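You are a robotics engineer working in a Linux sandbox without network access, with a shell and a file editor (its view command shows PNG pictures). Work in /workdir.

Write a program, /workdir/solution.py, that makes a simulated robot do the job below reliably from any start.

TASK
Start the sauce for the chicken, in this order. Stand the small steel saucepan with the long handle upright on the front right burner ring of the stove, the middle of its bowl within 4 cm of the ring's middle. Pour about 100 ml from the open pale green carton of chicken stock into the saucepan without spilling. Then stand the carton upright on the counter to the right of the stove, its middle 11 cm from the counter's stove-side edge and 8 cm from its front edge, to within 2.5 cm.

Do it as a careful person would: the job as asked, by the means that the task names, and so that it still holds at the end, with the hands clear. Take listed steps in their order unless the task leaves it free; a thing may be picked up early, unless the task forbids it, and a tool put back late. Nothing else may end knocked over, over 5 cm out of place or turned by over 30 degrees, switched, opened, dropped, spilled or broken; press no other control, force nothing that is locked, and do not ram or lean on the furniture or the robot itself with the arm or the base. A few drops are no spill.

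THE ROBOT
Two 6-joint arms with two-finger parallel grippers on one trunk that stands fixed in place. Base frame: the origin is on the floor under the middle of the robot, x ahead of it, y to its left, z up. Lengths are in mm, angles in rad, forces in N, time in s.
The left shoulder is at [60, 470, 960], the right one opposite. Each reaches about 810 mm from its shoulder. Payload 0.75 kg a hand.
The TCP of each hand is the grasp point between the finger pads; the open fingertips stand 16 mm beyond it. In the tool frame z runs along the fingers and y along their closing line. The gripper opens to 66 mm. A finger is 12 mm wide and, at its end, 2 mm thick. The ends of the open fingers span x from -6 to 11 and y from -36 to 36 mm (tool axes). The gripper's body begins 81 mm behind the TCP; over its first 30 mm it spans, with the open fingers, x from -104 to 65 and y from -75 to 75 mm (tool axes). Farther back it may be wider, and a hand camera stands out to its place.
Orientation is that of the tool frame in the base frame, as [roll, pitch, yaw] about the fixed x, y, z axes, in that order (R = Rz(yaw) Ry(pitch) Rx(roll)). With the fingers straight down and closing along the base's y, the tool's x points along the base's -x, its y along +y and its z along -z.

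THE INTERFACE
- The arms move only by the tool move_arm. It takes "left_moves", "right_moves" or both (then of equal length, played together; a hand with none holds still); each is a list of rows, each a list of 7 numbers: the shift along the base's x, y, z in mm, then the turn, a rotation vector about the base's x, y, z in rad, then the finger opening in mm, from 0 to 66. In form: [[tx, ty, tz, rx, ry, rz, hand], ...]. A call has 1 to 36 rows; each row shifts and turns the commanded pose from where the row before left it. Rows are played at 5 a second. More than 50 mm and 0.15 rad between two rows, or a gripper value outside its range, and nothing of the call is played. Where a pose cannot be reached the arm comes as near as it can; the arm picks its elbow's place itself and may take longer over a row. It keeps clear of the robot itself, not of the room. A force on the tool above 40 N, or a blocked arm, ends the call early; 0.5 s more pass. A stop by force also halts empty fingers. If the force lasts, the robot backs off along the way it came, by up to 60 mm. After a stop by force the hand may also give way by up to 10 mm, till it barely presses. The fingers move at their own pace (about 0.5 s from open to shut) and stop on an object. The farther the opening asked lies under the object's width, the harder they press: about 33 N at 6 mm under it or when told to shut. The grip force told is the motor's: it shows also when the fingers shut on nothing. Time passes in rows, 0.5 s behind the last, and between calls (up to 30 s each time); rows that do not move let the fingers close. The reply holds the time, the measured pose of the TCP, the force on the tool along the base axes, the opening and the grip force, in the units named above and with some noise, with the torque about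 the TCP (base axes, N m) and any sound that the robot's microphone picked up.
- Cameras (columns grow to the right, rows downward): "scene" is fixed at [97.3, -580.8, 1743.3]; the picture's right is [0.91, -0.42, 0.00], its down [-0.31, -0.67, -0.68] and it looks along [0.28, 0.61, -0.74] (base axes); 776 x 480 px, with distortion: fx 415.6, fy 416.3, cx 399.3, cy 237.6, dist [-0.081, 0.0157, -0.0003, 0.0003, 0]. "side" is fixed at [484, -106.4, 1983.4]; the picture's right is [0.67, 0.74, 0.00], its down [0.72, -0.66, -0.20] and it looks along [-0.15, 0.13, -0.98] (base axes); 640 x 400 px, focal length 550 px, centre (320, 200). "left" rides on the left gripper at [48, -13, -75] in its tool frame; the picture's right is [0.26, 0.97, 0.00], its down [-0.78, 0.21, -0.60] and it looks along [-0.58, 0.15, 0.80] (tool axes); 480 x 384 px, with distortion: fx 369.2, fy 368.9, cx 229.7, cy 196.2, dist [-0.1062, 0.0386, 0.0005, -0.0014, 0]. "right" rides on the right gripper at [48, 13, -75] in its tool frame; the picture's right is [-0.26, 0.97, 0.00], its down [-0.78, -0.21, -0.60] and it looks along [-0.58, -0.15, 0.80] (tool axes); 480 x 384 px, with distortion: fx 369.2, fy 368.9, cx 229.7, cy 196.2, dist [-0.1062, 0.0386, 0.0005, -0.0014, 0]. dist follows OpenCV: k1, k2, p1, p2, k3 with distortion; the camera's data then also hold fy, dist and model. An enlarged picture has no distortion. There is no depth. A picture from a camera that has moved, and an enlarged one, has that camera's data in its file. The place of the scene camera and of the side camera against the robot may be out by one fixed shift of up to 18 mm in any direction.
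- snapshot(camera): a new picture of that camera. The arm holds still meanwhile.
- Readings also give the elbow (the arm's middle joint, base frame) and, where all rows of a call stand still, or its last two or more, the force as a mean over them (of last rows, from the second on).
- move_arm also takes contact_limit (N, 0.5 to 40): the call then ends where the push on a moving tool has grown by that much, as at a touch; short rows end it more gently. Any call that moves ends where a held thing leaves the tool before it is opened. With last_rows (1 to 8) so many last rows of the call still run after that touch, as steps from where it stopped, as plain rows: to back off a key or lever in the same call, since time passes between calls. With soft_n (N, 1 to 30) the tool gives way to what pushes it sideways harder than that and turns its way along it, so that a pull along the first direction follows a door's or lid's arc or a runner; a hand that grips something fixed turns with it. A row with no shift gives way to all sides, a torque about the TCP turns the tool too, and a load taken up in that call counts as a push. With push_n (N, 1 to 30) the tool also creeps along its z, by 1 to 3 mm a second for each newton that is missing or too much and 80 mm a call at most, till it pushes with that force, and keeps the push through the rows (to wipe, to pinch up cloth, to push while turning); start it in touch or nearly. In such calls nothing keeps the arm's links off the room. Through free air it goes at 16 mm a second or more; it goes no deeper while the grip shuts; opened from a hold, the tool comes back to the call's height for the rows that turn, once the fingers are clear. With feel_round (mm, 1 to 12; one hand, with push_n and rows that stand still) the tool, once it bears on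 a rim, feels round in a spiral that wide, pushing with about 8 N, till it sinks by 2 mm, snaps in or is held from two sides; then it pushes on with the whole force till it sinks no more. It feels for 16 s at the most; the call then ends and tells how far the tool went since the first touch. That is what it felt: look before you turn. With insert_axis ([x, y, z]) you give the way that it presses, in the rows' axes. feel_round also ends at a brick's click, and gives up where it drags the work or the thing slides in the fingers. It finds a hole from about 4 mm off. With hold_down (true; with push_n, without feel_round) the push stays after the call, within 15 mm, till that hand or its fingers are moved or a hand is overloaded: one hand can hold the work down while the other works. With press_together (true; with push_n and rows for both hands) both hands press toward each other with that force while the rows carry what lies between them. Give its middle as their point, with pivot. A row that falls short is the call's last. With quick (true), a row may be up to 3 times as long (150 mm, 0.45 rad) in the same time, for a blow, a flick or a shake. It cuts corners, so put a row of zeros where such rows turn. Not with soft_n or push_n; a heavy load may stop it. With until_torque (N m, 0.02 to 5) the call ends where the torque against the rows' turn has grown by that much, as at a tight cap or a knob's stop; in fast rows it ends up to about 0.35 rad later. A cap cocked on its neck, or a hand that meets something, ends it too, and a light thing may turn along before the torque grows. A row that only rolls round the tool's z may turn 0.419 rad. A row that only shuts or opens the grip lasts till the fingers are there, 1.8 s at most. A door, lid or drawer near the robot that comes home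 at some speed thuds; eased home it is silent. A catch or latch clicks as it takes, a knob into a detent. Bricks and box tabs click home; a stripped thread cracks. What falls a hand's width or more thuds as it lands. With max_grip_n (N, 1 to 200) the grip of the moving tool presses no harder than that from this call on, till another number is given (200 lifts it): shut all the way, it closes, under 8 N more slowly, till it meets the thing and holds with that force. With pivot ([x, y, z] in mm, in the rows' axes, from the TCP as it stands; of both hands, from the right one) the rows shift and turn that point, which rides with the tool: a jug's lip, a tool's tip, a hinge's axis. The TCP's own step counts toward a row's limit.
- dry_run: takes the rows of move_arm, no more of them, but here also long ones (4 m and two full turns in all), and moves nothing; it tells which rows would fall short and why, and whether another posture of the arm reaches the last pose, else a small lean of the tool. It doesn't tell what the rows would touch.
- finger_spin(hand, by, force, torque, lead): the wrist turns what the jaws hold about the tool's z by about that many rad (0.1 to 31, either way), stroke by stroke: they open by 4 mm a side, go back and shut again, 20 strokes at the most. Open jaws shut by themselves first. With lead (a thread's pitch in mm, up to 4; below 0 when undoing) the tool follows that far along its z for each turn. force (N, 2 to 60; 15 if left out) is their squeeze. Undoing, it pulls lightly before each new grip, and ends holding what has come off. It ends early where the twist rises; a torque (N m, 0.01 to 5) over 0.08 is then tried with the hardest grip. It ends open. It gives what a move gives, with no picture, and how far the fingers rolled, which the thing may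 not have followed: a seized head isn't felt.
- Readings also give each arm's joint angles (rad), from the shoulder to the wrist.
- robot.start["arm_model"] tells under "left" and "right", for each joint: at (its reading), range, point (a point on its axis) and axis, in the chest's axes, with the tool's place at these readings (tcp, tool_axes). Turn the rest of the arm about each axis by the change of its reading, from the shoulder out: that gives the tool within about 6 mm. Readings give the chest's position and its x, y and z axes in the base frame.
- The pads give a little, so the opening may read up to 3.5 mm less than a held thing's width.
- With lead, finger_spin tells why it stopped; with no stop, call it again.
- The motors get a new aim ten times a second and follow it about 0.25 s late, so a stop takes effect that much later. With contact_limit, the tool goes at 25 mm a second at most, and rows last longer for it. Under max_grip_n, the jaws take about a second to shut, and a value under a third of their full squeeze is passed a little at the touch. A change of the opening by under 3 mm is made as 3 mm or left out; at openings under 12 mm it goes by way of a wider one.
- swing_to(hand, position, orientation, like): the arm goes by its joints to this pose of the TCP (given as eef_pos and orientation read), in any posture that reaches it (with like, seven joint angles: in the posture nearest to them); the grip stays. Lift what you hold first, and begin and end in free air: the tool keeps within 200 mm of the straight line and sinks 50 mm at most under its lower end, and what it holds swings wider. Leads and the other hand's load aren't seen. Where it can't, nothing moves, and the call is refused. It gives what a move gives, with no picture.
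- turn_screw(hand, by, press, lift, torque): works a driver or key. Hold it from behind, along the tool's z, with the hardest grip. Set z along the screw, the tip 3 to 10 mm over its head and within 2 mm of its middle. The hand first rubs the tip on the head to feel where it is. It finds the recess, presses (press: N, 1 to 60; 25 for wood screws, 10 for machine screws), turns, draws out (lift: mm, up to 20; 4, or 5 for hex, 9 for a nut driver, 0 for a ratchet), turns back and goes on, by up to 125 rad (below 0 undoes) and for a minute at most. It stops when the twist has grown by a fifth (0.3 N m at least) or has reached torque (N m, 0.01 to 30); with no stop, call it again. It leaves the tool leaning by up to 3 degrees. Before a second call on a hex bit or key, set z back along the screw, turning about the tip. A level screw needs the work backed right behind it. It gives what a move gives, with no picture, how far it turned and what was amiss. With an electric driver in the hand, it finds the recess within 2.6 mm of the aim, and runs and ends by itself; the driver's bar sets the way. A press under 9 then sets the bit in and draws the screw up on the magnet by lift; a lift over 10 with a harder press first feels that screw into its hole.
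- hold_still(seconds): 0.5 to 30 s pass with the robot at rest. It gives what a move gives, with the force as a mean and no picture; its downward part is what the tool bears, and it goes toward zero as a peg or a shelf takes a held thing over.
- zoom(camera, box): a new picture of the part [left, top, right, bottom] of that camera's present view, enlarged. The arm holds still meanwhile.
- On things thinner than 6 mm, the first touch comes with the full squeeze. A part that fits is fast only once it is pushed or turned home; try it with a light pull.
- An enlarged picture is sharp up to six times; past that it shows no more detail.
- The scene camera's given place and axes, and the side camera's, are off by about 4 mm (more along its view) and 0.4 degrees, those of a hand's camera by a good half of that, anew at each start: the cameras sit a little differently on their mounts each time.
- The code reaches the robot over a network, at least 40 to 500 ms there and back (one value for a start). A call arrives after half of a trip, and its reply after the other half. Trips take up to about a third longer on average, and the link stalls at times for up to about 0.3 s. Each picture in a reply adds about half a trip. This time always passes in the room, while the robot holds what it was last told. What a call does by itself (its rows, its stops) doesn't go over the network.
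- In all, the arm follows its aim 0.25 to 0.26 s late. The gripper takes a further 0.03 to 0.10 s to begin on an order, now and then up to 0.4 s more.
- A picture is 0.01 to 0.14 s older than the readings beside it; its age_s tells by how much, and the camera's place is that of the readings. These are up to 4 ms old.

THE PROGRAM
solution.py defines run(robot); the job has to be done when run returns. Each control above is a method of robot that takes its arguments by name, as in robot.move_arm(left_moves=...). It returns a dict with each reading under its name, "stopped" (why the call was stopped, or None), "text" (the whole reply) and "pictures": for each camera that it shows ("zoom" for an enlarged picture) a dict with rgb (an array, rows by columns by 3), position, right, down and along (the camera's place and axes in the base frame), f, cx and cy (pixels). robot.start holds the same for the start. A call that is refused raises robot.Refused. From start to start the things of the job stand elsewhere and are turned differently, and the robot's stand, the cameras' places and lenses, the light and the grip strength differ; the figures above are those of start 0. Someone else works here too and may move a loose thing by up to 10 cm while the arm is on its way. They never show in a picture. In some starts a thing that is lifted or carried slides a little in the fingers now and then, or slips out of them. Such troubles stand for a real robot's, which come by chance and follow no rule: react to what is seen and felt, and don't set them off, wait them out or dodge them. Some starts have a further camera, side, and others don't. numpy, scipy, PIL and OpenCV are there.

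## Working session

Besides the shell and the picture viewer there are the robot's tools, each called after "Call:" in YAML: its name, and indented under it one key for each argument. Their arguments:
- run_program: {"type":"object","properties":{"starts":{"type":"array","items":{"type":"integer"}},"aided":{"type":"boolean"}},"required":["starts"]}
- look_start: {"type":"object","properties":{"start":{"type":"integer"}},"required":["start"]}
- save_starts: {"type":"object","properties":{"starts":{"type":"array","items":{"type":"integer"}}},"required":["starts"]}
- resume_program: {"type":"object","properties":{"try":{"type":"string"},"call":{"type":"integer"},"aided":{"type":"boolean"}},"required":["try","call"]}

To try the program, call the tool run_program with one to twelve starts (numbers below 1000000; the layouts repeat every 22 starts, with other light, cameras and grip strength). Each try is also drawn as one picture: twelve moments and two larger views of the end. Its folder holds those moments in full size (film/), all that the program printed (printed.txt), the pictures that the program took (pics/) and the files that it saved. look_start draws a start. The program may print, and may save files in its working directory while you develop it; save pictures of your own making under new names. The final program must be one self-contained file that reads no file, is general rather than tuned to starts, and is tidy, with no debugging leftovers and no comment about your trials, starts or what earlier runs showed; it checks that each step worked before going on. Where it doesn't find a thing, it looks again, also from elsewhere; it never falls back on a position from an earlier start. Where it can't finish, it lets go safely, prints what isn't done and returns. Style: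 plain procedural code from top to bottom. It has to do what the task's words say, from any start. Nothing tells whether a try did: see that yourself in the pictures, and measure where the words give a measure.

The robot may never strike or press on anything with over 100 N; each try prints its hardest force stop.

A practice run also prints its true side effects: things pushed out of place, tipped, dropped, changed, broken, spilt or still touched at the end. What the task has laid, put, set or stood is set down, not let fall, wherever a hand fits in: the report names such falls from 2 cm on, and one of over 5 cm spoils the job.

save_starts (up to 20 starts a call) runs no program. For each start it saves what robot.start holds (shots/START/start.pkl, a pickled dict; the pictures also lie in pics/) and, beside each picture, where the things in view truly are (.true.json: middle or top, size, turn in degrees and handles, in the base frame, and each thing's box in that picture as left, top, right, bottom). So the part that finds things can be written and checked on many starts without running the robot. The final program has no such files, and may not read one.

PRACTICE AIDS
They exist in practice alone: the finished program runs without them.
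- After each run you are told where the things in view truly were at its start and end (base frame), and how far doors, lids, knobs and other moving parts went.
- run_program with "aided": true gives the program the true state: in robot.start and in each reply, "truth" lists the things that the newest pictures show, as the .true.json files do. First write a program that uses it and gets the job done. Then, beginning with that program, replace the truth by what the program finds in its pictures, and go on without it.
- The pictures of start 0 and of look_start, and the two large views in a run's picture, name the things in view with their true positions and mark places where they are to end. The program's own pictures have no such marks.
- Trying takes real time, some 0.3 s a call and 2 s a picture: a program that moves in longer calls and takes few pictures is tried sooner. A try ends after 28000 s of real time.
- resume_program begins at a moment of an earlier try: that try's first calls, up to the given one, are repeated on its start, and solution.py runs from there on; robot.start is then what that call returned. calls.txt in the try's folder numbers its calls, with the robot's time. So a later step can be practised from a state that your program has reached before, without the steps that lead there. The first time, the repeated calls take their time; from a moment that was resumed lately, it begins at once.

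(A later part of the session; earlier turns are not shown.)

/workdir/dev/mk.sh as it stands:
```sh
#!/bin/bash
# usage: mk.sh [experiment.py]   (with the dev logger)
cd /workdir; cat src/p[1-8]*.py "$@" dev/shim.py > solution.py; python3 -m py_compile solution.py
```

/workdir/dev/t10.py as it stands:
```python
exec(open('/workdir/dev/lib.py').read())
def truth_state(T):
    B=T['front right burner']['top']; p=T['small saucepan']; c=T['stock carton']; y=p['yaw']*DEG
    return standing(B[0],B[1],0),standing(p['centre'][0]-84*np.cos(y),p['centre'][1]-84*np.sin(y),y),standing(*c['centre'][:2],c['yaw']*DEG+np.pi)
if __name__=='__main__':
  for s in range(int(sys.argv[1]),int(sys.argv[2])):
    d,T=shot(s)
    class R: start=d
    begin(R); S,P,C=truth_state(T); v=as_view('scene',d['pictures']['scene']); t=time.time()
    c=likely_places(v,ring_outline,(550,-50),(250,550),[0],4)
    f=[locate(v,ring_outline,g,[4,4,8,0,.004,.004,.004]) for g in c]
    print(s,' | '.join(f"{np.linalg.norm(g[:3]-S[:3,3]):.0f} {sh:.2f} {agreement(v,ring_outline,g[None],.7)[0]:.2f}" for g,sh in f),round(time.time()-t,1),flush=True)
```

```bash
cd /workdir; cat src/p5*.py src/p6*.py src/p7*.py src/p8*.py
```

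```text
# ---------------------------------------------------------------- finding things

def spread_in(view, yaw=0.):
    """How far a guess may be off; a hand's camera is less sure of its pose than the fixed one."""
    if view["camera"] == "scene":
        return np.array([4, 4, 2, yaw, 0.001, 0.001, 0.001])
    return np.array([9, 9, 7, yaw, 0.04, 0.04, 0.02])


def box(where, half, height):
    return apply(where, list(itertools.product((-half[0], half[0]), (-half[1], half[1]), (0, height))))


def brighter_inside(view, guess):
    """The share of the rim inside which the picture is clearly brighter, as bare steel is."""
    pixels = [drawn(view, guess, arc(radius, PAN_HEIGHT, 60))[0] for radius in (62, 88)]
    inside, outside = (sample(view["image"], p).mean(-1) for p in pixels)
    seen = sample(view["free"], np.array(pixels)).min(0) > 0.99
    return (inside > 1.25 * outside + 8)[seen].sum() / max(seen.sum(), 20)


def fit_stove(camera, guess):
    """Each fit takes a close picture; it gives the guess and a mark, at least 1 if it is good."""
    view = look(camera, apply(pose_of(guess), np.vstack(ring_outline(None)) * 1.15))
    spread = np.maximum(spread_in(view), [8, 8, 10, 0, 0.007, 0.007, 0.007])
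    guess, share = locate(view, ring_outline, guess, spread)
    return view, guess, share / 0.3


def fit_pan(camera, guess):
    view = look(camera, box(pose_of(guess), (HANDLE_END, HANDLE_END), PAN_HEIGHT))
    guess, _ = locate(view, rim_outline, guess, spread_in(view))
    turned = guess + np.outer(np.arange(240) * 1.5 * DEG, np.eye(7)[3])
    scores = [agreement(view, handle_outline, part, 1.5) for part in np.split(turned, 12)]
    guess, share = locate(view, pan_outline, turned[np.argmax(scores)], spread_in(view, 0.02))
    return view, guess, min(share / 0.5, brighter_inside(view, guess) / 0.55)


def fit_carton(camera, guess):
    view = look(camera, box(pose_of(guess), CARTON_HALF + 30, SPOUT_TOP + 20))
    guess, share = locate(view, carton_outline, guess, spread_in(view, 0.12))
    return view, guess, share / 0.6


def lookouts(target):
    """Names cameras to search with, and takes the hands to one viewpoint after another."""
    yield "scene"
    for hand, heading in (("right", 10), ("left", -50), ("right", 40), ("left", -15)):
        q = plan_view(hand, target, heading + np.array([0, -20, 20]), (50, 40, 60), (340, 420, 520, 680))
        if q is not None:
            travel(hand, q)
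            yield hand
            draw_back()
    yield "scene"


def find(name):
    """Search the part of the worktop where a thing can be, and note where it stands."""
    outline, fit, yaws, middle, half = {
        "stove": (ring_outline, fit_stove, [0], (550, -50), (250, 550)),
        "pan": (rim_outline, fit_pan, [0], (0, 160), (200, 360)),
        "carton": (carton_outline, fit_carton, np.arange(12) * np.pi / 12, (-40, -240), (150, 200))}[name]
    patch = standing(*middle, 0) if name == "stove" else on_stove(middle)
    state[name] = None
    for camera in lookouts(patch[:3, 3] + Z * 70):
        view = look(camera, box(patch, np.add(half, 50), SPOUT_TOP))
        fits = []
        for guess in likely_places(view, outline, patch[:2, 3], half, yaws, 4):
            fits.append(fit(camera, guess))
            if fits[-1][2] > 1.35:
                break
        view, guess, mark = max(fits, key=lambda found: found[2])
        if mark >= 1:
            state[name] = standing(*guess[:2], guess[3])
            if name == "stove" and camera == "scene":
                eye = state[name] @ eye_in(view, guess)
                state["correction"][camera] = np.linalg.inv(camera_pose(view)) @ eye
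            return
    raise Trouble(f"the {name} is not to be seen")


def take_bearings():
    """Measure the stove with the right hand, so that the fixed camera agrees with the arm."""
    places = []
    for heading in (50, 15, 80, -15):
        target = apply(state["stove"], (0, 50, 0))
        q = plan_view("right", target, heading + np.array([0, -12, 12]), (55, 65, 45), (350, 400, 460))
        if q is not None and len(places) < 2:
            travel("right", q)
            guess, share = locate(look("right"), ring_outline, guess_of(state["stove"]),
                                  [14, 14, 7, 0, 0.05, 0.05, 0.03])
            if share > 0.4:
                places.append(guess[:2])
    if places:
        shift = pose((*np.mean(places, axis=0) - state["stove"][:2, 3], 0))
        eye = camera_pose(state["robot"].start["pictures"]["scene"])
        state["correction"]["scene"] = np.linalg.inv(eye) @ shift @ eye @ state["correction"]["scene"]
        state["stove"] = shift @ state["stove"]
    draw_back()


def calibrate_right_camera():
    """Find how the camera sits on its mount from where it sees its own fingers."""
    mount = state["mount"]["right"]
    view = as_view("right", state["robot"].start["pictures"]["right"])
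    view.update(eye=mount, pivot=mount[:3, 3], free=np.ones_like(view["free"]))
    guess, share = locate(view, finger_outline, np.zeros(7), [2.2, 2.2, 2.2, 0, 0.004, 0.004, 0.004])
    if share > 0.45:
        state["correction"]["right"] = np.linalg.inv(mount) @ eye_in(view, guess)


# ---------------------------------------------------------------- taking and setting down

def line_up(plan):
    """Bring the hand over the thing by its own camera; gives the thing's place as the arm has it."""
    name, hand, approach = plan["name"], plan["hand"], plan["approach"]
    outline, within = (pan_outline, 4.) if name == "pan" else (carton_outline, 1.5)
    guess, spread = guess_of(plan["start"]), np.array([10, 10, 7, 0.05, 0.04, 0.04, 0.02])
    for k, hover in enumerate(approach[:1] + approach[1:2] * 4):
        move(hand, [as_read(guess, hover)])
        settle(hand, as_read(guess, hover))
        guess, share = locate(look(hand), outline, guess, spread)
        if share < 0.55 or apart(pose_of(guess), plan["start"]) > 30:
            raise Trouble(f"the {name} is not where it was")
        spread = np.array([5, 5, 4, 0.02, 0.015, 0.015, 0.01])
        miss, spin = step_between(tool_now(hand), as_read(guess, hover))
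        if k and abs(miss @ pose_of(guess)[:3, 1]) < within and abs(spin[2]) < within / 60:
            break
    return guess


def take(plan):
    """Grip the thing, and note how it sits in the hand and how far the arm's reading is off."""
    name, hand, approach = plan["name"], plan["hand"], plan["approach"]
    least, most = (6, 20) if name == "pan" else (50, 62)
    travel(hand, plan["qs"][0])
    guess = line_up(plan)
    state["rise"][hand] = approach[1][2, 3] - approach[-1][2, 3]
    for offset in approach[2:]:
        tool = as_read(guess, offset)
        arrived = follow(hand, [tool], 7., 0.05)
        settle(hand, tool, within=3., tries=2)
        if not arrived or np.linalg.norm(step_between(tool_now(hand), tool)[0]) > 9:
            raise Trouble(f"the fingers did not come down beside the {name}")
    if not least < set_grip(hand, 0) < most:
        raise Trouble(f"the fingers did not close on the {name}")
    bias = np.clip(guess[:2] - plan["start"][:2, 3], -16, 16)
    state["load"] = dict(name=name, hand=hand, least=least, bias=pose((*bias, 0)),
                         grip=np.linalg.inv(standing(*guess[:2], guess[3])) @ tool_now(hand))


def load_now():
    load = state["load"]
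    return np.linalg.inv(load["bias"]) @ tool_now(load["hand"]) @ np.linalg.inv(load["grip"])


def holding():
    return state["load"] is not None and opening_now(state["load"]["hand"]) > state["load"]["least"]


def carry(places, mm=10., rad=0.06, exactly=False):
    """Take the held thing through poses."""
    load = state["load"]
    tools = [load["bias"] @ place @ load["grip"] for place in places]
    arrived = follow(load["hand"], tools, mm, rad, holding)
    if not holding():
        raise Trouble(f"the {load['name']} slipped out of the fingers")
    if not arrived:
        raise Trouble(f"the {load['name']} met something on its way")
    if exactly:
        settle(load["hand"], tools[-1], within=2.5)


def set_down():
    """Lower the held thing until the hand sinks no more, then ease the pressure."""
    hand, step = state["load"]["hand"], 4
    heights = [load_now()[2, 3] - WORKTOP]
    while len(heights) < 60 and holding() and play(hand, [(-step * Z, np.zeros(3))]):
        heights.append(load_now()[2, 3] - WORKTOP)
        patience = 3 if heights[-1] < 5 else 7
        if len(heights) > patience and heights[-1 - patience] - heights[-1] < 4:
            break
    lag = step * (len(heights) - 1) - (heights[0] - heights[-1])
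    if lag > 14:
        move(hand, [pose(Z * (lag - 12)) @ tool_now(hand)], mm=8)
    state[state["load"]["name"]] = standing(*load_now()[:2, 3], yaw_of(load_now()))


def let_go():
    """Set down whatever is held, open the hands and lift them clear."""
    if holding():
        set_down()
    state["load"] = None
    for hand in SHOULDER:
        before, rise = tool_now(hand), state["rise"][hand]
        if state["grip"][hand] < OPEN:
            set_grip(hand, OPEN)
        if rise:
            follow(hand, [pose(Z * (rise + 8)) @ before], 10., 0.06)
        state["rise"][hand] = 0


def shift_thing(plan, what):
    if plan is None:
        raise Trouble(f"there is no way to take {what}")
    take(plan)
    carry(plan["way"], exactly=True)
    let_go()


# ---------------------------------------------------------------- pouring

def capacity(tilt):
    """The ml that stay in the carton at a tilt."""
    heights = np.linspace(0, CAVITY[2], 100)
    surface = LIP_DEPTH * np.sin(tilt) + max(CAVITY[2] * np.cos(tilt), SPOUT_TOP * np.cos(tilt))
    depths = np.clip((surface - heights * np.cos(tilt)) / np.sin(tilt), 0, CAVITY[1])
    return depths.mean() * CAVITY[0] * CAVITY[2] / 1000


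def tilt_after(tilt, ml):
    """The tilt at which about so many more ml have left the carton."""
    tilts = tilt + np.linspace(0, 4 * DEG, 21)
    return np.interp(ml, [capacity(tilt) - capacity(t) for t in tilts], tilts)


def tilt_now():
    return np.arccos(load_now()[2, 2])


def watch_pan(guess, spread):
    """A close picture of the pan from the left hand, and the rim's place in it."""
    view = look("left", apply(pose_of(guess), np.vstack([arc(100, PAN_HEIGHT, 12), arc(90, 0, 12)])))
    guess, share = locate(view, rim_outline, guess, spread)
    if share < 0.45 or apart(pose_of(guess), state["pan"]) > 25:
        raise Trouble("the pan is not where it was")
    return view, guess


def yellowness(colours):
    return (colours[..., 1] - colours[..., 2]) / (colours.sum(-1) + 30)


def floor_tint(view, guess):
    """The yellowness at points of the pan's floor; not a number where the wall hides it."""
    xs, ys = np.meshgrid(*[np.arange(-64., 65, 2)] * 2)
    points = np.column_stack([xs.ravel(), ys.ravel(), np.full(xs.size, FLOOR_HEIGHT + 2)])
    eye = eye_in(view, guess)[:3, 3]
    at_rim = points + (eye - points) * (PAN_HEIGHT - points[:, 2:]) / (eye[2] - points[:, 2:])
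    pixels = drawn(view, guess, points)[0]
    seen = ((np.hypot(*points.T[:2]) < 64) & (np.hypot(*at_rim.T[:2]) < WALL_RADIUS - 4)
            & (sample(view["free"], pixels) > 0.99))
    return np.where(seen, yellowness(sample(view["image"], pixels)), np.nan).reshape(xs.shape)


def covered_share(tint, dry):
    """The share of the floor that stock covers, leaving out what mirrored yellow when dry."""
    mirrored = cv2.dilate((np.nan_to_num(dry) > 0.08).astype(np.uint8), np.ones((7, 7))) > 0
    usable = np.isfinite(tint + dry) & ~mirrored
    return (tint[usable] > 0.13).mean()


def stock_level(view, guess):
    """The height of the stock's edge on the far wall: a thin dark line, or a step in colour."""
    eye, heights = eye_in(view, guess)[:3, 3], np.arange(4, 26, 0.2)
    wall = np.array([arc(FLOOR_RADIUS, z, 160, np.arctan2(-eye[1], -eye[0]), 0.8) for z in heights])
    colours = sample(view["image"], drawn(view, guess, wall.reshape(-1, 3))[0]).reshape(*wall.shape)
    light, tint = np.log(colours[..., 1] + 10), yellowness(colours)
    dip = np.minimum(light[:-14], light[14:]) - light[7:-7]
    drop = (tint[:-14] - tint[14:]) * (tint[:-14] > 0.13)
    score = gaussian_filter1d((np.clip(dip / 0.06, 0, 1) + np.clip(drop / 0.2, 0, 1)).mean(1), 2)
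    return heights[7:-7][score.argmax()], score.max()


def pour(heading, guess):
    """Tilt in small steps until the wanted amount has left the carton.

    The first stock on the pan's floor tells how full the carton is, and from then on its tilt
    tells what is left in it.
    """
    pan, spread = state["pan"], [3, 3, 2, 0, 0.01, 0.01, 0.005]
    carry([tilted_carton(pan, heading, tilt * DEG) for tilt in range(0, 45, 4)])
    view, guess = watch_pan(guess, spread)
    dry, aim, fills = floor_tint(view, guess), tilt_now(), []
    while state["poured"] < WANTED_ML - 4:
        aim = tilt_after(aim, min(15, max(WANTED_ML - state["poured"], 6)) if fills else 22)
        if aim > 125 * DEG:
            raise Trouble("the carton is empty")
        carry([tilted_carton(pan, heading, aim)], mm=8., rad=0.02)
        for rows in (20,) if fills else (10, 8):
            rest("right", rows)
            view, guess = watch_pan(guess, spread)
            share = covered_share(floor_tint(view, guess), dry)
            if share < 0.02:
                break
        if share >= 0.02 and (share < 0.5 or state["poured"] < 0.5 * FILM_ML):
            fills.append(capacity(tilt_now()) + FILM_ML * share)
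        if fills:
            state["poured"] = max(state["poured"] * (share > 0.5), np.mean(fills[-2:]) - capacity(tilt_now()))


def right_carton(heading):
    """Tilt the carton back along the way it came."""
    tilts = np.arange(tilt_now() - 4 * DEG, 0, -4 * DEG)
    carry([tilted_carton(state["pan"], heading, tilt) for tilt in [*tilts, 0]], mm=12., rad=0.08)


def pour_stock(plan):
    """Pour while the left hand watches the pan, then stand the carton in its place."""
    heading = yaw_of(plan["ending"][0])
    balls = np.vstack([arm_balls("right", q) for q in plan["qs"][::2]])
    swept = np.array([(x, y, 0, 0, r, z - r, z + r) for x, y, z, r in balls])
    busy = [(np.eye(4), swept)] + [carton_blocks(place) for place in plan["ending"]]
    q = plan_view("left", apply(state["pan"], Z * 35), heading / DEG - np.array([85, 65, 105, 45]),
                  (54, 48, 60), (300, 360, 430, 500), busy)
    if q is None:
        raise Trouble("there is no place from which to watch the pan")
    travel("left", q)
    take(plan)
    carry(plan["way"])
    try:
        view = look("left")
        guess, _ = locate(view, rim_outline, guess_of(state["pan"]), spread_in(view))
        pour(heading, guess)
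    finally:
        if holding():
            right_carton(heading)
            onward = None
            if state["poured"] > 0.75 * WANTED_ML:
                onward = plan_carton_to_place([load_now()], [(0, [state["load"]["grip"]])], 100,
                                              joints_now("right"))
            carry(onward["way"] if onward else plan["way"][::-1], exactly=True)
    let_go()


# ---------------------------------------------------------------- the job

def begin(robot):
    pictures = robot.start["pictures"]
    state.clear()
    state.update(robot=robot, reading=robot.start, stove=None, pan=None, carton=None, load=None,
                 poured=0., moves=dict(pan=0, carton=0), grip=dict.fromkeys(SHOULDER, OPEN), rise=dict.fromkeys(SHOULDER, 0),
                 correction={camera: np.eye(4) for camera in pictures})
    state["mount"] = {hand: np.linalg.inv(tool_now(hand)) @ camera_pose(pictures[hand])
                      for hand in SHOULDER}


def steps_left():
    """What is still to do, by the latest look. A second go at a step is judged less strictly."""
    def placed(name, place, strict, lenient):
        within = lenient if state["moves"][name] > 1 or (name == "pan" and state["poured"]) else strict
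        return state[name] is not None and apart(state[name], on_stove(place)) < within

    done = {"stand the pan on the ring": placed("pan", (0, 0), 23, 31),
            "pour the stock": state["poured"] > 0.75 * WANTED_ML,
            "stand the carton in its place": placed("carton", CARTON_PLACE, 13, 18)}
    return [step for step in done if not done[step]]


def look_round():
    draw_back()
    if state["stove"] is None:
        find("stove")
        take_bearings()
    for name in ("pan", "carton"):
        find(name)
        draw_back()


def do_step(step):
    if step == "stand the pan on the ring":
        shift_thing(plan_pan_to_ring(), "the pan to the ring")
        state["moves"]["pan"] += 1
    elif step == "pour the stock":
        goals = pouring_goals(state["pan"])
        plan = plan_pouring(state["carton"], goals)
        if plan and (plan["cost"] < 3 or apart(state["carton"], on_stove(STAGE)) < 25):
            pour_stock(plan)
            state["moves"]["carton"] = 1
        else:
            shift_thing(plan_carton_to_stage(goals), "the carton for pouring")
    else:
        plan = plan_carton_to_place(both_ways_round(state["carton"]), carton_approaches(), 55)
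        shift_thing(plan, "the carton to its place")
        state["moves"]["carton"] += 1


def run(robot):
    begin(robot)
    calibrate_right_camera()
    troubles = 0
    for _ in range(14):
        try:
            look_round()
            if not steps_left():
                print(f"Done: about {state['poured']:.0f} ml are in the pan.")
                return
            do_step(steps_left()[0])
        except (Trouble, robot.Refused) as trouble:
            print(f"Trouble: {trouble}.")
            let_go()
            troubles += 1
            if troubles == 7:
                break
    print("Not done:", "; ".join(steps_left()))
```

```bash
cd /workdir; cat dev/lib.py dev/t13.py dev/t12.py; dev/mk.sh
```

```text
import sys,time,pickle,glob; sys.path.insert(0,'/workdir/dev')
exec(''.join(open(f).read() for f in sorted(glob.glob('/workdir/src/p[1-8]*.py'))))
from pics import load
from mont import mont
from geo import shot
np.set_printoptions(precision=2, suppress=True, linewidth=200)
def pic_of(x): return list(x['reply']['pictures'].values())[0]
def view_of(run,x):
    """rebuild a view from a log entry"""
    class R: start=run['start']
    begin(R); state['reading']=x['reading']
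    for k in ('correction','stove','pan','carton'):
        if k in x['st']: state[k]=x['st'][k]
    return as_view(x['kw']['camera'],pic_of(x))
def overlay(view,curves,eye=None,s=2,col=(0,255,0),im=None):
    if im is None: im=cv2.resize(view['rgb'][...,::-1],None,fx=s,fy=s,interpolation=cv2.INTER_CUBIC)
    for c in curves:
        for p in (project(view,c,eye)+.5)*s-.5:
            if np.abs(p).max()<5000: cv2.circle(im,tuple(np.int32(p*16)),16,col,-1,cv2.LINE_AA,4)
    return im
def over(view,guess,curves,s=2,col=(0,255,0),im=None):
    if im is None: im=cv2.resize(view['rgb'][...,::-1],None,fx=s,fy=s,interpolation=cv2.INTER_CUBIC)
    for c in curves:
        for p in (drawn(view,guess,c)[0]+.5)*s-.5:
            if np.abs(p).max()<5000: cv2.circle(im,tuple(np.int32(p*16)),18,col,-1,cv2.LINE_AA,4)
    return im
def entry(R,n): return [x for x in R['log'] if x['n']==n][0]
def plot(series,w=600,h=480,xstep=2,title=''):
    im=np.full((h,w,3),255,np.uint8); X_=np.concatenate([s[0] for s in series]); Y_=np.concatenate([s[1] for s in series])
    x0,x1,y0,y1=X_.min(),X_.max(),np.nanmin(Y_),np.nanmax(Y_); fx=lambda x:40+(x-x0)/(x1-x0)*(w-50); fy=lambda y:h-25-(y-y0)/(y1-y0+1e-9)*(h-40)
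    for x in np.arange(np.ceil(x0/xstep)*xstep,x1,xstep): cv2.line(im,(int(fx(x)),0),(int(fx(x)),h-20),(220,220,220)); cv2.putText(im,f'{x:g}',(int(fx(x))-8,h-5),0,.4,(0,0,0))
    for y in np.linspace(y0,y1,6): cv2.putText(im,f'{y:.3g}',(0,int(fy(y))+4),0,.4,(0,0,0))
    cols=[(200,0,0),(0,140,0),(0,0,220),(0,140,200),(160,0,160),(130,130,0),(0,0,0),(120,120,120)]
    for i,s in enumerate(series):
        cv2.polylines(im,[np.int32(np.c_[fx(np.asarray(s[0])),fy(np.nan_to_num(s[1]))]*16)],False,cols[i%8],1,cv2.LINE_AA,4); cv2.putText(im,str(s[2]),(w-130,14+13*i),0,.4,cols[i%8])
    cv2.putText(im,title,(45,14),0,.5,(0,0,0)); return im
def loadr(name): return pickle.load(open(glob.glob(f'/workdir/runs/{name}*/log.pkl')[0],'rb'))
OUT=dict(ring=ring_outline,rim=rim_outline,pan=pan_outline,carton=carton_outline)
def fitpic(R,n,s=1,k=-1):
    x=entry(R,n); v=view_of(R,x)
    if not x.get('fits'): im=cv2.resize(v['rgb'][...,::-1],None,fx=s,fy=s); txt=f'{n}'
    else:
        o,g,sh,e=x['fits'][k]; im=over(v,g,OUT[o](eye_in(v,g)[:3,3]),s=s); txt=f'{n} {o} {sh:.2f}'
    im=np.ascontiguousarray(im); cv2.putText(im,txt,(3,16),0,.6,(0,0,255),2); return im
def fitpics(name,ns,cols=4,h=384):
    R=loadr(name); ims=[fitpic(R,n) for n in ns]; return [cv2.resize(i,(480,384)) if i.shape[0]!=384 else i for i in ims]
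def moves(name,a,b):
    for x in loadr(name)['log']:
        if x['call']=='move_arm' and a<=x['n']<=b:
            h='left' if 'left_moves' in x['kw'] else 'right'; r=np.array(x['kw'][h+'_moves']); y=x['reply']
            print(x['n'],x['tag'],h[0],len(r),r[:,:3].sum(0).round(1),(np.array(y[h+'_eef_pos'])-x['reading'][h+'_eef_pos']).round(1),y[h+'_eef_pos'],np.round(y[h+'_wrist_force']),y[h+'_gripper_width'])
exec(open('/workdir/dev/lib.py').read())
def pour_frames(name):
    R=loadr(name); out=[]
    for x in R['log']:
        if x['call']=='zoom' and x['kw']['camera']=='left' and x['st'].get('load') and x.get('fits'):
            v=view_of(R,x); state['load']=x['st']['load']; out.append((x['n'],tilt_now(),v,x['fits'][-1][1],x['reading']['t']))
    return out
def unrolled(v,g,half=1.0,zs=np.arange(28,0,-.2)):
    e=eye_in(v,g)[:3,3]; W=np.array([arc(70.5,z,400,np.arctan2(-e[1],-e[0]),half) for z in zs])
    im=np.ascontiguousarray(sample(v['rgb'],drawn(v,g,W.reshape(-1,3))[0]).reshape(*W.shape)[...,::-1])
    for z in (5,10,15,20): k=int((28-z)/.2); cv2.line(im,(0,k),(14,k),(255,0,0)); cv2.putText(im,str(z),(16,k+4),0,.35,(255,0,0))
    return im
if __name__=='__main__':
    F=pour_frames(sys.argv[1]); k=int(sys.argv[2]); ims=[]
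    for n,t,v,g,tt in F[-k:]:
        a=cv2.resize(v['rgb'][...,::-1],(400,320)); cv2.putText(a,f'{n} {t/DEG:.1f} {stock_level(v,g)[0]:.1f}',(2,14),0,.5,(0,255,0),2); ims.append(np.vstack([a,unrolled(v,g)]))
    mont(ims,'dev/m1.png',4,1)
exec(open('/workdir/dev/t10.py').read().split("if __name__")[0])
def gs(p):
    if p is None: return 'NONE'
    z=p['approach'][0][:3,2]; return f"{p['hand'][0]} c{p['cost']:.1f} z{z.round(1)} e{ease(p['qs']):.2f} g{arm_clearance(p['hand'],p['qs'],surroundings(but=p['name'])):.0f} yaw{yaw_of(p['ending'][0])/DEG:.0f}"
if __name__=='__main__':
  for s in range(int(sys.argv[1]),int(sys.argv[2])):
    d,T=shot(s)
    class R: start=d
    begin(R); S,P,C=truth_state(T); state['stove']=S; t=time.time()
    b=[plan_view("right", apply(S,(0,50,0)), h + np.array([0, -12, 12]), (55, 65, 45), (350, 400, 460)) is not None for h in (50,15,80,-15)]
    state.update(pan=P,carton=C)
    p=plan_pan_to_ring(); t1=time.time()-t; state['pan']=p['ending'][0]
    goals=pouring_goals(state['pan']); direct=plan_pouring(C,goals); st=plan_carton_to_stage(goals); t2=time.time()-t
    print(s,'PAN',gs(p),'| dir',direct and round(direct['cost'],1),'| STAGE',gs(st),end=' ')
    if st:
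        state['carton']=st['ending'][0]; plan=plan_pouring(state['carton'],goals); heading=yaw_of(plan['ending'][0])
        balls = np.vstack([arm_balls("right", q) for q in plan["qs"][::2]])
        swept = np.array([(x, y, 0, 0, r, z - r, z + r) for x, y, z, r in balls])
        busy = [(np.eye(4), swept)] + [carton_blocks(place) for place in plan["ending"]]
        q = plan_view("left", apply(state["pan"], Z * 35), heading / DEG - np.array([85, 65, 105, 45]),(54, 48, 60), (300, 360, 430, 500), busy)
        eye=None if q is None else ((tool_pose('left',q)@state['mount']['left'])[:3,3]-S[:3,3]).round()
        on=plan_carton_to_place([plan['ending'][0]],[(0,plan['approach'][-1:])],100,plan['qs'][-len(plan['ending'])])
        print('| POUR',gs(plan).replace('z[ 1.   0.  -0.3]',''),'| ON',gs(on).replace('z[ 1.   0.  -0.3]',''),end=' ')
    print(round(t1),round(t2),round(time.time()-t),flush=True)
```

Call:
run_program:
  starts: [3,9,8]
  aided: true

```text
start 3: the program ran to its end; ended at 503 s after 338 calls; force stops 0; side effects: none; picture: runs/015_start3/film.png
truly, at the start (base frame, mm): small saucepan middle [457.0, 187.0, 962.0], turned 93.0 degrees; front right burner top [510.0, -100.0, 912.0], turned -90.0 degrees; stock carton middle [462.0, -331.0, 1002.0], turned -90.0 degrees; kitchen counter middle [706.0, -1400.0, 949.0], turned -90.0 degrees; carton cap middle [400.0, -250.0, 918.0], turned -90.0 degrees; egg middle [516.0, 581.0, 938.0], turned -100.0 degrees; espresso power button middle [589.0, -349.0, 1182.0], slid to -0.0 (shut 0.0, open 2.0); egg middle [516.0, 636.0, 938.0], turned -102.0 degrees; egg dish middle [550.0, 600.0, 925.0], turned -90.0 degrees; egg middle [588.0, 581.0, 938.0], turned -103.0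 degrees; microwave start button middle [587.0, -165.0, 1464.0], slid to -0.0 (shut 0.0, open 2.0); microwave stop button middle [587.0, -213.0, 1464.0], slid to -0.0 (shut 0.0, open 2.0); stove light button middle [587.0, -260.0, 1464.0], slid to -0.0 (shut 0.0, open 2.0); egg middle [589.0, 636.0, 938.0], turned -104.0 degrees; oil bottle stopper middle [575.0, 780.0, 1197.0], turned -50.0 degrees; steel milk jug middle [552.0, -466.0, 998.0], turned -85.0 degrees
truly, at the end (base frame, mm): small saucepan middle [486.0, -16.0, 962.0], turned 111.0 degrees; front right burner top [510.0, -100.0, 912.0], turned -90.0 degrees; stock carton middle [420.0, -404.0, 1002.0], turned -179.0 degrees; kitchen counter middle [706.0, -1400.0, 949.0], turned -90.0 degrees; chicken breast middle [342.0, -583.0, 929.0]; chicken breast middle [346.0, -714.0, 935.0]; carton cap middle [400.0, -250.0, 918.0], turned -90.0 degrees; chicken breast middle [455.0, -645.0, 935.0]; steel milk jug middle [552.0, -466.0, 998.0], turned -85.0 degrees; egg middle [516.0, 581.0, 938.0], turned -100.0 degrees; baking sheet middle [419.0, -724.0, 932.0], turned -72.0 degrees; hot water knob middle [579.0, -548.0, 1173.0], turned to 0.0 degrees (shut 0.0, open 90.0); egg middle [516.0, 636.0, 938.0], turned -102.0 degrees; espresso power button middle [589.0, -349.0, 1182.0], slid to -0.0 (shut 0.0, open 2.0); drip grid middle [567.0, -449.0, 955.0], turned -90.0 degrees; grinder head middle [573.0, -627.0, 1051.0], turned to 0.0 degrees (shut 0.0, open 360.0)
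truly, parts that move: espresso power button slides from 0 (shut) to 2 (open) mm: -0 at the start, -0 to -0 on the way, -0 at the end; microwave start button slides from 0 (shut) to 2 (open) mm: -0 at the start, -0 to -0 on the way, -0 at the end; microwave stop button slides from 0 (shut) to 2 (open) mm: -0 at the start, -0 to -0 on the way, -0 at the end; stove light button slides from 0 (shut) to 2 (open) mm: -0 at the start, -0 to -0 on the way, -0 at the end; microwave time dial turns from 0 (shut) to 300 (open) degrees: 0 at the start, 0 to 0 on the way, 0 at the end; hot water knob turns from 0 (shut) to 90 (open) degrees: 0 at the start, 0 to 0 on the way, 0 at the end; grinder head turns from 0 (shut) to 360 (open) degrees: 0 at the start, 0 to 0 on the way, 0 at the end; baking drawer slides from 0 (shut) to 420 (open) mm: 0 at the start, 0 to 0 on the way, 0 at the end
Done: about 96 ml are in the pan.

start 9: the program ran to its end; ended at 687 s after 359 calls; force stops 0; side effects: none; picture: runs/015_start9/film.png
truly, at the start (base frame, mm): small saucepan middle [475.0, 192.0, 962.0], turned -86.0 degrees; front right burner top [510.0, 50.0, 912.0], turned -90.0 degrees; stock carton middle [462.0, -181.0, 1002.0], turned -90.0 degrees; kitchen counter middle [706.0, -1250.0, 949.0], turned -90.0 degrees; chicken breast middle [342.0, -433.0, 929.0]; chicken breast middle [346.0, -564.0, 935.0]; chicken breast middle [455.0, -495.0, 935.0]; baking sheet middle [419.0, -574.0, 932.0], turned -72.0 degrees; hot water knob middle [579.0, -398.0, 1173.0], turned to 0.0 degrees (shut 0.0, open 90.0); grinder head middle [573.0, -477.0, 1051.0], turned to 0.0 degrees (shut 0.0, open 360.0); pepper grinder middle [573.0, -477.0,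 975.0], turned -38.0 degrees; chicken breast middle [406.0, -707.0, 938.0]; steel milk jug middle [552.0, -316.0, 998.0], turned -85.0 degrees; chicken breast middle [501.0, -649.0, 936.0]; drip grid middle [567.0, -299.0, 955.0], turned -90.0 degrees; espresso power button middle [589.0, -199.0, 1182.0], slid to -0.0 (shut 0.0, open 2.0)
truly, at the end (base frame, mm): small saucepan middle [487.0, 127.0, 962.0], turned 105.0 degrees; front right burner top [510.0, 50.0, 912.0], turned -90.0 degrees; stock carton middle [429.0, -259.0, 1002.0], turned -178.0 degrees; kitchen counter middle [706.0, -1250.0, 949.0], turned -90.0 degrees; chicken breast middle [342.0, -433.0, 929.0]; chicken breast middle [346.0, -564.0, 935.0]; baking sheet middle [419.0, -574.0, 932.0], turned -72.0 degrees; chicken breast middle [455.0, -495.0, 935.0]; chicken breast middle [406.0, -707.0, 938.0]; grinder head middle [573.0, -477.0, 1051.0], turned to 0.0 degrees (shut 0.0, open 360.0); hot water knob middle [579.0, -398.0, 1173.0], turned to 0.0 degrees (shut 0.0, open 90.0); chicken breast middle [501.0, -649.0, 936.0]; pepper grinder middle [573.0, -477.0, 975.0], turned -38.0 degrees; steel milk jug middle [552.0, -316.0, 998.0], turned -85.0 degrees
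truly, parts that move: hot water knob turns from 0 (shut) to 90 (open) degrees: 0 at the start, 0 to 0 on the way, 0 at the end; grinder head turns from 0 (shut) to 360 (open) degrees: 0 at the start, 0 to 0 on the way, 0 at the end; espresso power button slides from 0 (shut) to 2 (open) mm: -0 at the start, -0 to -0 on the way, -0 at the end; coffee button slides from 0 (shut) to 2 (open) mm: -0 at the start, -0 to -0 on the way, -0 at the end; microwave stop button slides from 0 (shut) to 2 (open) mm: -0 at the start, -0 to -0 on the way, -0 at the end; microwave start button slides from 0 (shut) to 2 (open) mm: -0 at the start, -0 to -0 on the way, -0 at the end; stove light button slides from 0 (shut) to 2 (open) mm: -0 at the start, -0 to -0 on the way, -0 at the end; microwave time dial turns from 0 (shut) to 300 (open) degrees: 0 at the start, 0 to 0 on the way, 0 at the end
Done: about 96 ml are in the pan.

start 8: the program ran to its end; ended at 557 s after 362 calls; force stops 1, the hardest at 40 N; side effects: none; picture: runs/015_start8/film.png
truly, at the start (base frame, mm): small saucepan middle [556.0, 348.0, 962.0], turned 95.0 degrees; front right burner top [560.0, 150.0, 912.0], turned -90.0 degrees; stock carton middle [512.0, -81.0, 1002.0], turned -90.0 degrees; kitchen counter middle [756.0, -1150.0, 949.0], turned -90.0 degrees; chicken breast middle [396.0, -464.0, 935.0]; chicken breast middle [392.0, -333.0, 929.0]; baking sheet middle [469.0, -474.0, 932.0], turned -72.0 degrees; chicken breast middle [456.0, -607.0, 938.0]; chicken breast middle [505.0, -395.0, 935.0]; chicken breast middle [551.0, -549.0, 936.0]; grinder head middle [623.0, -377.0, 1051.0], turned to 0.0 degrees (shut 0.0, open 360.0); hot water knob middle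 [629.0, -298.0, 1173.0], turned to 0.0 degrees (shut 0.0, open 90.0); carton cap middle [450.0, 0.0, 918.0], turned -90.0 degrees; pepper grinder middle [623.0, -377.0, 975.0], turned -38.0 degrees; steel milk jug middle [602.0, -216.0, 998.0], turned -85.0 degrees; microwave start button middle [637.0, 85.0, 1464.0], slid to -0.0 (shut 0.0, open 2.0)
truly, at the end (base frame, mm): small saucepan middle [531.0, 236.0, 962.0], turned 114.0 degrees; front right burner top [560.0, 150.0, 912.0], turned -90.0 degrees; stock carton middle [661.0, -4.0, 1002.0], turned -147.0 degrees; kitchen counter middle [756.0, -1150.0, 949.0], turned -90.0 degrees; chicken breast middle [396.0, -464.0, 935.0]; chicken breast middle [392.0, -333.0, 929.0]; baking sheet middle [469.0, -474.0, 932.0], turned -72.0 degrees; chicken breast middle [456.0, -607.0, 938.0]; chicken breast middle [505.0, -395.0, 935.0]; chicken breast middle [551.0, -549.0, 936.0]
truly, parts that move: grinder head turns from 0 (shut) to 360 (open) degrees: 0 at the start, 0 to 0 on the way, 0 at the end; hot water knob turns from 0 (shut) to 90 (open) degrees: 0 at the start, 0 to 0 on the way, 0 at the end; microwave start button slides from 0 (shut) to 2 (open) mm: -0 at the start, -0 to -0 on the way, -0 at the end; espresso power button slides from 0 (shut) to 2 (open) mm: -0 at the start, -0 to -0 on the way, -0 at the end; microwave stop button slides from 0 (shut) to 2 (open) mm: -0 at the start, -0 to -0 on the way, -0 at the end; stove light button slides from 0 (shut) to 2 (open) mm: -0 at the start, -0 to -0 on the way, -0 at the end; microwave time dial turns from 0 (shut) to 300 (open) degrees: 0 at the start, 0 to 0 on the way, 0 at the end; oven timer dial turns from 0 (shut) to 300 (open) degrees: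 0 at the start, 0 to 0 on the way, 0 at the end
Trouble: there is no way to take the carton for pouring.
Trouble: there is no way to take the carton for pouring.
Trouble: there is no way to take the carton for pouring.
Trouble: the carton met something on its way.
Trouble: there is no way to take the carton to its place.
Trouble: there is no way to take the carton to its place.
Trouble: there is no way to take the carton to its place.
Not done: stand the carton in its place
```

```bash
cd /workdir; cut -c1-190 runs/015_start8/notes.txt; ls runs/015_start8
```

```text
0    calibrate_right_camera right finger at [ 1.6  1.6 -2.9] -0.0 [-0.3 -0.   0.2] sh 0.80
5    fit_stove scene ring err [ -6.1 -14.6   2.3] -0.0 [-0.3 -0.1  0.3] sh 0.77 mark 2.56
8    take_bearings right ring err [ 1.1 -5.3  5.5] -0.0 [-1.4 -0.1 -0.1] sh 0.82
13    take_bearings right ring err [ 1.9 -2.2 -2.7] -0.0 [ 0.9 -1.6 -0.7] sh 0.80
15 STOVE [561.5 146.2] [560. 150.]
17    fit_pan scene pan err [-1.5 -9.6  5.3] 0.1 [-0.1  0.   0. ] sh 0.65 mark 1.31
18    fit_pan scene pan err [-25.8 149.8   1.4] 32.5 [-0.  0.  0.] sh 0.55 mark 0.09
19    fit_pan scene pan err [ 92.4 248.1   1.5] 32.3 [-0.  0. -0.] sh 0.32 mark 0.30
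20    fit_pan scene pan err [ 58.9 260.8  -0.1] -76.7 [0. 0. 0.] sh 0.29 mark 0.27
20 FOUND pan [  0.3 108.5] 95 true [  3.3 114.3]
22    fit_carton scene carton err [ 2.3 -0.4 -2. ] -1.8 [-0. -0.  0.] sh 0.76 mark 1.26
23    fit_carton scene carton err [-103.1  -86.1    1.1] 90.0 [-0. -0.  0.] sh 0.56 mark 0.93
24    fit_carton scene carton err [-85.3  12.6  -0.1] -44.8 [-0. -0.  0.] sh 0.39 mark 0.65
25    fit_carton scene carton err [-85.3  34.9  -0.2] 46.4 [ 0. -0.  0.] sh 0.37 mark 0.62
25 FOUND carton [ -47.2 -227.7] 88 true [ -48. -231.]
25 TAKE pan left cost 0.1 [-0.7  0.  -0.7] [125.    0.  177.6] [-0.7  0.  -0.7] to yaw 110
32    line_up left pan err [-6.3  4.  -9.6] -2.1 [-1.8  1.2  0.5] sh 0.82
37    line_up left pan err [ -8.9   2.1 -10.9] -2.2 [-1.4  0.8  0.5] sh 0.66
43   held [125.    0.5  63.1] 11.8 bias [-7.4 11.7]
66   down from [ 1.6 -1.5 28.1] to [-2.  -2.6  3. ] tilt 1.2
73    fit_pan scene pan err [-27.4 255.2   1.3] 13.4 [-0.  0.  0.] sh 0.58 mark 0.09
74    fit_pan scene pan err [-1.8 -7.7  4.7] -0.9 [-0.1  0.  -0. ] sh 0.65 mark 1.31
75    fit_pan scene pan err [ 90.6 353.    1.6] 79.5 [-0.  0. -0.] sh 0.29 mark 0.30
76    fit_pan scene pan err [ -4.8 241.5   0.3] 11.8 [-0. -0. -0.] sh 0.31 mark 0.48
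76 FOUND pan [1.9 5.3] 113 true [5.2 9.3]
78    fit_carton scene carton err [ 2.4 -0.2 -2. ] -1.7 [-0. -0.  0.] sh 0.73 mark 1.21
79    fit_carton scene carton err [-103.1  -86.1    1.2] 90.0 [-0. -0.  0.] sh 0.56 mark 0.93
80    fit_carton scene carton err [ 3.9  3.2 -5.1] -1.3 [ 0.1 -0.1  0. ] sh 0.81 mark 1.35
80 FOUND carton [ -45.6 -224.1] 89 true [ -48. -231.]
80 PRINT Trouble: there is no way to take the carton for pouring.
82    fit_pan scene pan err [-27.4 255.2   1.3] 13.4 [-0.  0.  0.] sh 0.57 mark 0.09
83    fit_pan scene pan err [-1.8 -7.6  4.6] -1.0 [-0.1  0.  -0. ] sh 0.64 mark 1.28
84    fit_pan scene pan err [ 90.7 352.9   1.6] 79.3 [-0.  0. -0.] sh 0.33 mark 0.30
85    fit_pan scene pan err [ -4.7 241.6   0.3] 11.8 [-0. -0. -0.] sh 0.33 mark 0.48
85 FOUND pan [1.9 5.4] 113 true [5.2 9.3]
87    fit_carton scene carton err [ 2.4 -0.2 -2.1] -1.7 [-0. -0.  0.] sh 0.73 mark 1.22
88    fit_carton scene carton err [-103.1  -86.1    1.2] 90.0 [-0. -0.  0.] sh 0.56 mark 0.93
89    fit_carton scene carton err [ 3.9  3.2 -5.1] -1.3 [ 0.1 -0.1  0. ] sh 0.81 mark 1.34
90    fit_carton scene carton err [-84.   10.5   0. ] -40.8 [0. 0. 0.] sh 0.41 mark 0.69
90 FOUND carton [ -45.6 -224.1] 89 true [ -48. -231.]
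90 PRINT Trouble: there is no way to take the carton for pouring.
92    fit_pan scene pan err [-27.4 255.2   1.3] 13.4 [-0.  0.  0.] sh 0.57 mark 0.09
93    fit_pan scene pan err [-1.8 -7.6  4.6] -1.0 [-0.1  0.  -0. ] sh 0.63 mark 1.27
94    fit_pan scene pan err [ 90.8 352.9   1.6] 79.5 [-0.  0. -0.] sh 0.32 mark 0.30
95    fit_pan scene pan err [ -3.5 241.6   0.4] 11.5 [-0.  0.  0.] sh 0.33 mark 0.42
95 FOUND pan [1.8 5.4] 113 true [5.2 9.3]
97    fit_carton scene carton err [ 2.4 -0.3 -2.1] -1.7 [-0. -0.  0.] sh 0.75 mark 1.25
98    fit_carton scene carton err [-103.1  -86.1    1.2] 90.0 [-0. -0.  0.] sh 0.56 mark 0.93
99    fit_carton scene carton err [ 3.9  3.2 -5.2] -1.3 [ 0.1 -0.1  0. ] sh 0.82 mark 1.37
99 FOUND carton [ -45.6 -224.1] 89 true [ -48. -231.]
99 PRINT Trouble: there is no way to take the carton for pouring.
101    fit_pan scene pan err [-27.4 255.2   1.3] 13.4 [-0.  0.  0.] sh 0.58 mark 0.09
102    fit_pan scene pan err [-1.8 -7.6  4.6] -0.9 [-0.1  0.  -0. ] sh 0.64 mark 1.28
103    fit_pan scene pan err [ 90.9 354.2   1.2] 79.8 [-0. -0. -0.] sh 0.30 mark 0.24
104    fit_pan scene pan err [ -4.  241.3   0.4] 11.7 [-0. -0.  0.] sh 0.32 mark 0.48
104 FOUND pan [1.8 5.4] 113 true [5.2 9.3]
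106    fit_carton scene carton err [ 2.4 -0.2 -2. ] -1.7 [-0. -0.  0.] sh 0.74 mark 1.23
107    fit_carton scene carton err [-103.1  -86.1    1.1] 90.0 [-0. -0.  0.] sh 0.56 mark 0.93
108    fit_carton scene carton err [ 9.8 16.7 -0.7] 1.1 [-0. -0.  0.] sh 0.51 mark 0.84
109    fit_carton scene carton err [-84.   10.5   0. ] -40.7 [0. 0. 0.] sh 0.40 mark 0.67
109 FOUND carton [ -47.1 -227.4] 88 true [ -48. -231.]
109 TAKE carton right cost 7.8 [ 0.6  0.  -0.8] [-40.  25. 217.] [ 0.6  0.  -0.8] to yaw 15
116    line_up right carton err [1.4 0.3 6.3] 1.1 [-2.3 -0.5 -0.5] sh 0.99
121    line_up right carton err [ 1.5 -2.1  7.8] 1.1 [-2.1 -0.3 -0.5] sh 0.98
124   held [  8.6   0.2 144.7] 56.6 bias [-0.9 -1.9]
148   down from [-101.4 -261.3   34.2] to [ -96.8 -261.1   20.2] tilt 2.1
155    fit_pan scene pan err [-27.4 255.2   1.3] 13.4 [-0.  0.  0.] sh 0.58 mark 0.09
156    fit_pan scene pan err [-1.8 -7.6  4.6] -1.0 [-0.1  0.  -0. ] sh 0.65 mark 1.29
157    fit_pan scene pan err [ -3.9 241.5   0.3] 11.6 [-0. -0.  0.] sh 0.33 mark 0.42
158    fit_pan scene pan err [ 90.5 353.    1.6] 79.5 [-0.  0. -0.] sh 0.32 mark 0.30
158 FOUND pan [1.8 5.4] 113 true [5.2 9.3]
160    fit_carton scene carton err [ 3.1  0.9 -4.9] 0.3 [-0.  0.  0.] sh 0.59 mark 0.98
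161    fit_carton scene carton err [-75.   -9.8   0.6] 71.5 [-0.  0.  0.] sh 0.25 mark 0.42
162    fit_carton scene carton err [-64.  111.5  -0. ] 75.1 [-0.  0.  0.] sh 0.34 mark 0.56
163    fit_carton scene carton err [-74.6  63.3  -0.4] 73.3 [ 0. -0.  0.] sh 0.39 mark 0.64
167    fit_carton right carton err [ 2.2 -4.2 -9.4] -0.3 [ 0.9 -1.  -0.1] sh 0.91 mark 1.52
167 FOUND carton [ -93.3 -265.4] 15 true [ -94. -265.]
171 TAKE carton right cost 4.3 [ 1.   0.  -0.3] [-40.  25. 217.] [ 0.6  0.  -0.8] to yaw 36
176    line_up right carton err [-0.3 -1.5 -1. ] 1.2 [-1.  -1.5 -0.3] sh 0.91
179    line_up right carton err [-1.1 -2.3  0.3] 1.0 [-1.2 -1.3 -0.2] sh 0.94
187   held [-13.3  -0.8 102.8] 57.3 bias [-3.3  1.9]
197    pour_stock left rim err [-11.5  -7.1  -1.7] -1.0 [-4.3  1.9  0.3] sh 0.93
204    t304 tilt 43.77 cap 784 cov 0.00 lvl 7.0 0.22 rim 0.97 prev 0 lip [ 12.7 -40.5 201.7]
282    t414 tilt 91.72 cap 259 cov 0.35 lvl 6.0 0.31 rim 0.96 prev 0 lip [  5.2 -27.3 164. ]
284    t417 tilt 91.65 cap 260 cov 0.48 lvl 6.6 0.44 rim 0.97 prev 0 lip [  5.  -27.3 165. ]
287    t423 tilt 91.98 cap 254 cov 0.72 lvl 5.4 0.57 rim 0.97 prev 20 lip [  5.1 -27.1 153.6]
290    t429 tilt 92.92 cap 234 cov 0.97 lvl 9.6 0.22 rim 0.94 prev 28 lip [  5.  -27.3 165.2]
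293    t435 tilt 93.37 cap 225 cov 0.99 lvl 5.4 0.26 rim 0.95 prev 48 lip [  5.  -27.2 161.3]
296    t441 tilt 94.64 cap 199 cov 1.00 lvl 9.8 0.16 rim 0.96 prev 57 lip [  5.2 -27.4 153.9]
299    t447 tilt 94.95 cap 193 cov 1.00 lvl 9.8 0.22 rim 0.95 prev 83 lip [  4.7 -27.5 162.1]
302    t453 tilt 95.55 cap 181 cov 1.00 lvl 10.8 0.27 rim 0.95 prev 89 lip [  4.7 -27.3 161. ]
306 STOP stopped in row 4 (right hand): the force on the tool passed its limit at 40 N (the readings are from after the stop); the commanded pose is now the measured one
306 TEXT ['stops so far: 1, the hardest at 40 N', 'stopped in row 4 (right hand): the force on the tool passed its limit at 40 N (the readings are from after the stop); the commanded pose is
306 PRINT Trouble: the carton met something on its way.
307 TEXT ['stops so far: 1, the hardest at 40 N']
308 TEXT ['stops so far: 1, the hardest at 40 N']
309 TEXT ['stops so far: 1, the hardest at 40 N']
310 TEXT ['stops so far: 1, the hardest at 40 N']
311 TEXT ['stops so far: 1, the hardest at 40 N']
312 TEXT ['stops so far: 1, the hardest at 40 N']
313 TEXT ['stops so far: 1, the hardest at 40 N']
314 TEXT ['stops so far: 1, the hardest at 40 N']
315 TEXT ['stops so far: 1, the hardest at 40 N']
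315   down from [  93.  -140.7   57.5] to [  95.3 -139.9   34.6] tilt 42.7
316 TEXT ['stops so far: 1, the hardest at 40 N']
317 TEXT ['stops so far: 1, the hardest at 40 N']
318 TEXT ['stops so far: 1, the hardest at 40 N']
319 TEXT ['stops so far: 1, the hardest at 40 N']
320 TEXT ['stops so far: 1, the hardest at 40 N']
321 TEXT ['stops so far: 1, the hardest at 40 N']
322 TEXT ['stops so far: 1, the hardest at 40 N']
323 TEXT ['stops so far: 1, the hardest at 40 N']
325    fit_pan scene pan err [-1.9 -7.2  4.8] -1.0 [-0.1  0.  -0. ] sh 0.70 mark 1.39
325 FOUND pan [1.8 5.9] 113 true [5.2 9.3]
327    fit_carton scene carton err [ 0.2 -1.4 -0.6] 1.9 [0. 0. 0.] sh 0.52 mark 0.86
328    fit_carton scene carton err [-44.6   1.2   0.6] 50.1 [ 0.  0. -0.] sh 0.48 mark 0.80
329    fit_carton scene carton err [-55.  -26.3   0.8] -57.9 [-0.  0.  0.] sh 0.37 mark 0.62
330    fit_carton scene carton err [-24.4  24.3  -0.2] 69.3 [-0. -0.  0.] sh 0.39 mark 0.65
331 TEXT ['stops so far: 1, the hardest at 40 N']
332 TEXT ['stops so far: 1, the hardest at 40 N']
334    fit_carton right carton err [-11.3  -4.1  -2.6] -2.0 [ 1.4 -0.6 -0.2] sh 0.92 mark 1.53
334 FOUND carton [  88.2 -154.4] 31 true [ 101. -154.]
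335 TEXT ['stops so far: 1, the hardest at 40 N']
336 TEXT ['stops so far: 1, the hardest at 40 N']
336 PRINT Trouble: there is no way to take the carton to its place.
338    fit_pan scene pan err [-1.9 -7.2  4.8] -1.0 [-0.1  0.  -0. ] sh 0.70 mark 1.39
338 FOUND pan [1.8 5.8] 113 true [5.2 9.3]
340    fit_carton scene carton err [ 0.2 -1.5 -0.6] 1.9 [0. 0. 0.] sh 0.51 mark 0.85
341    fit_carton scene carton err [-44.5   1.3   0.5] 50.2 [ 0.  0. -0.] sh 0.47 mark 0.79
342    fit_carton scene carton err [-55.  -26.2   0.9] -57.8 [-0.  0.  0.] sh 0.39 mark 0.64
343    fit_carton scene carton err [-33.8  18.6  -0.2] 56.2 [ 0. -0.  0.] sh 0.41 mark 0.68
344 TEXT ['stops so far: 1, the hardest at 40 N']
345 TEXT ['stops so far: 1, the hardest at 40 N']
347    fit_carton right carton err [-11.1  -4.2  -3. ] -2.0 [ 1.4 -0.6 -0.2] sh 0.92 mark 1.53
347 FOUND carton [  88.4 -154.4] 31 true [ 101. -154.]
348 TEXT ['stops so far: 1, the hardest at 40 N']
349 TEXT ['stops so far: 1, the hardest at 40 N']
349 PRINT Trouble: there is no way to take the carton to its place.
351    fit_pan scene pan err [-1.9 -7.1  4.6] -1.0 [-0.1  0.  -0. ] sh 0.70 mark 1.39
351 FOUND pan [1.8 6. ] 113 true [5.2 9.3]
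353    fit_carton scene carton err [ 0.2 -1.5 -0.5] 1.8 [0. 0. 0.] sh 0.51 mark 0.84
354    fit_carton scene carton err [-44.6   1.2   0.6] 50.1 [ 0.  0. -0.] sh 0.46 mark 0.77
355    fit_carton scene carton err [-57.  -29.3  -0.1] -58.2 [-0.  0.  0.] sh 0.37 mark 0.62
356    fit_carton scene carton err [-24.4  24.2  -0.2] 69.2 [-0. -0.  0.] sh 0.37 mark 0.62
357 TEXT ['stops so far: 1, the hardest at 40 N']
358 TEXT ['stops so far: 1, the hardest at 40 N']
360    fit_carton right carton err [-11.4  -4.1  -3.1] -2.0 [ 1.4 -0.5 -0.2] sh 0.92 mark 1.53
360 FOUND carton [  88.2 -154.3] 31 true [ 101. -154.]
361 TEXT ['stops so far: 1, the hardest at 40 N']
362 TEXT ['stops so far: 1, the hardest at 40 N']
362 PRINT Trouble: there is no way to take the carton to its place.
362 PRINT Not done: stand the carton in its place
calls.txt
film
film.png
log.pkl
notes.txt
pics
printed.txt
solution.py
```

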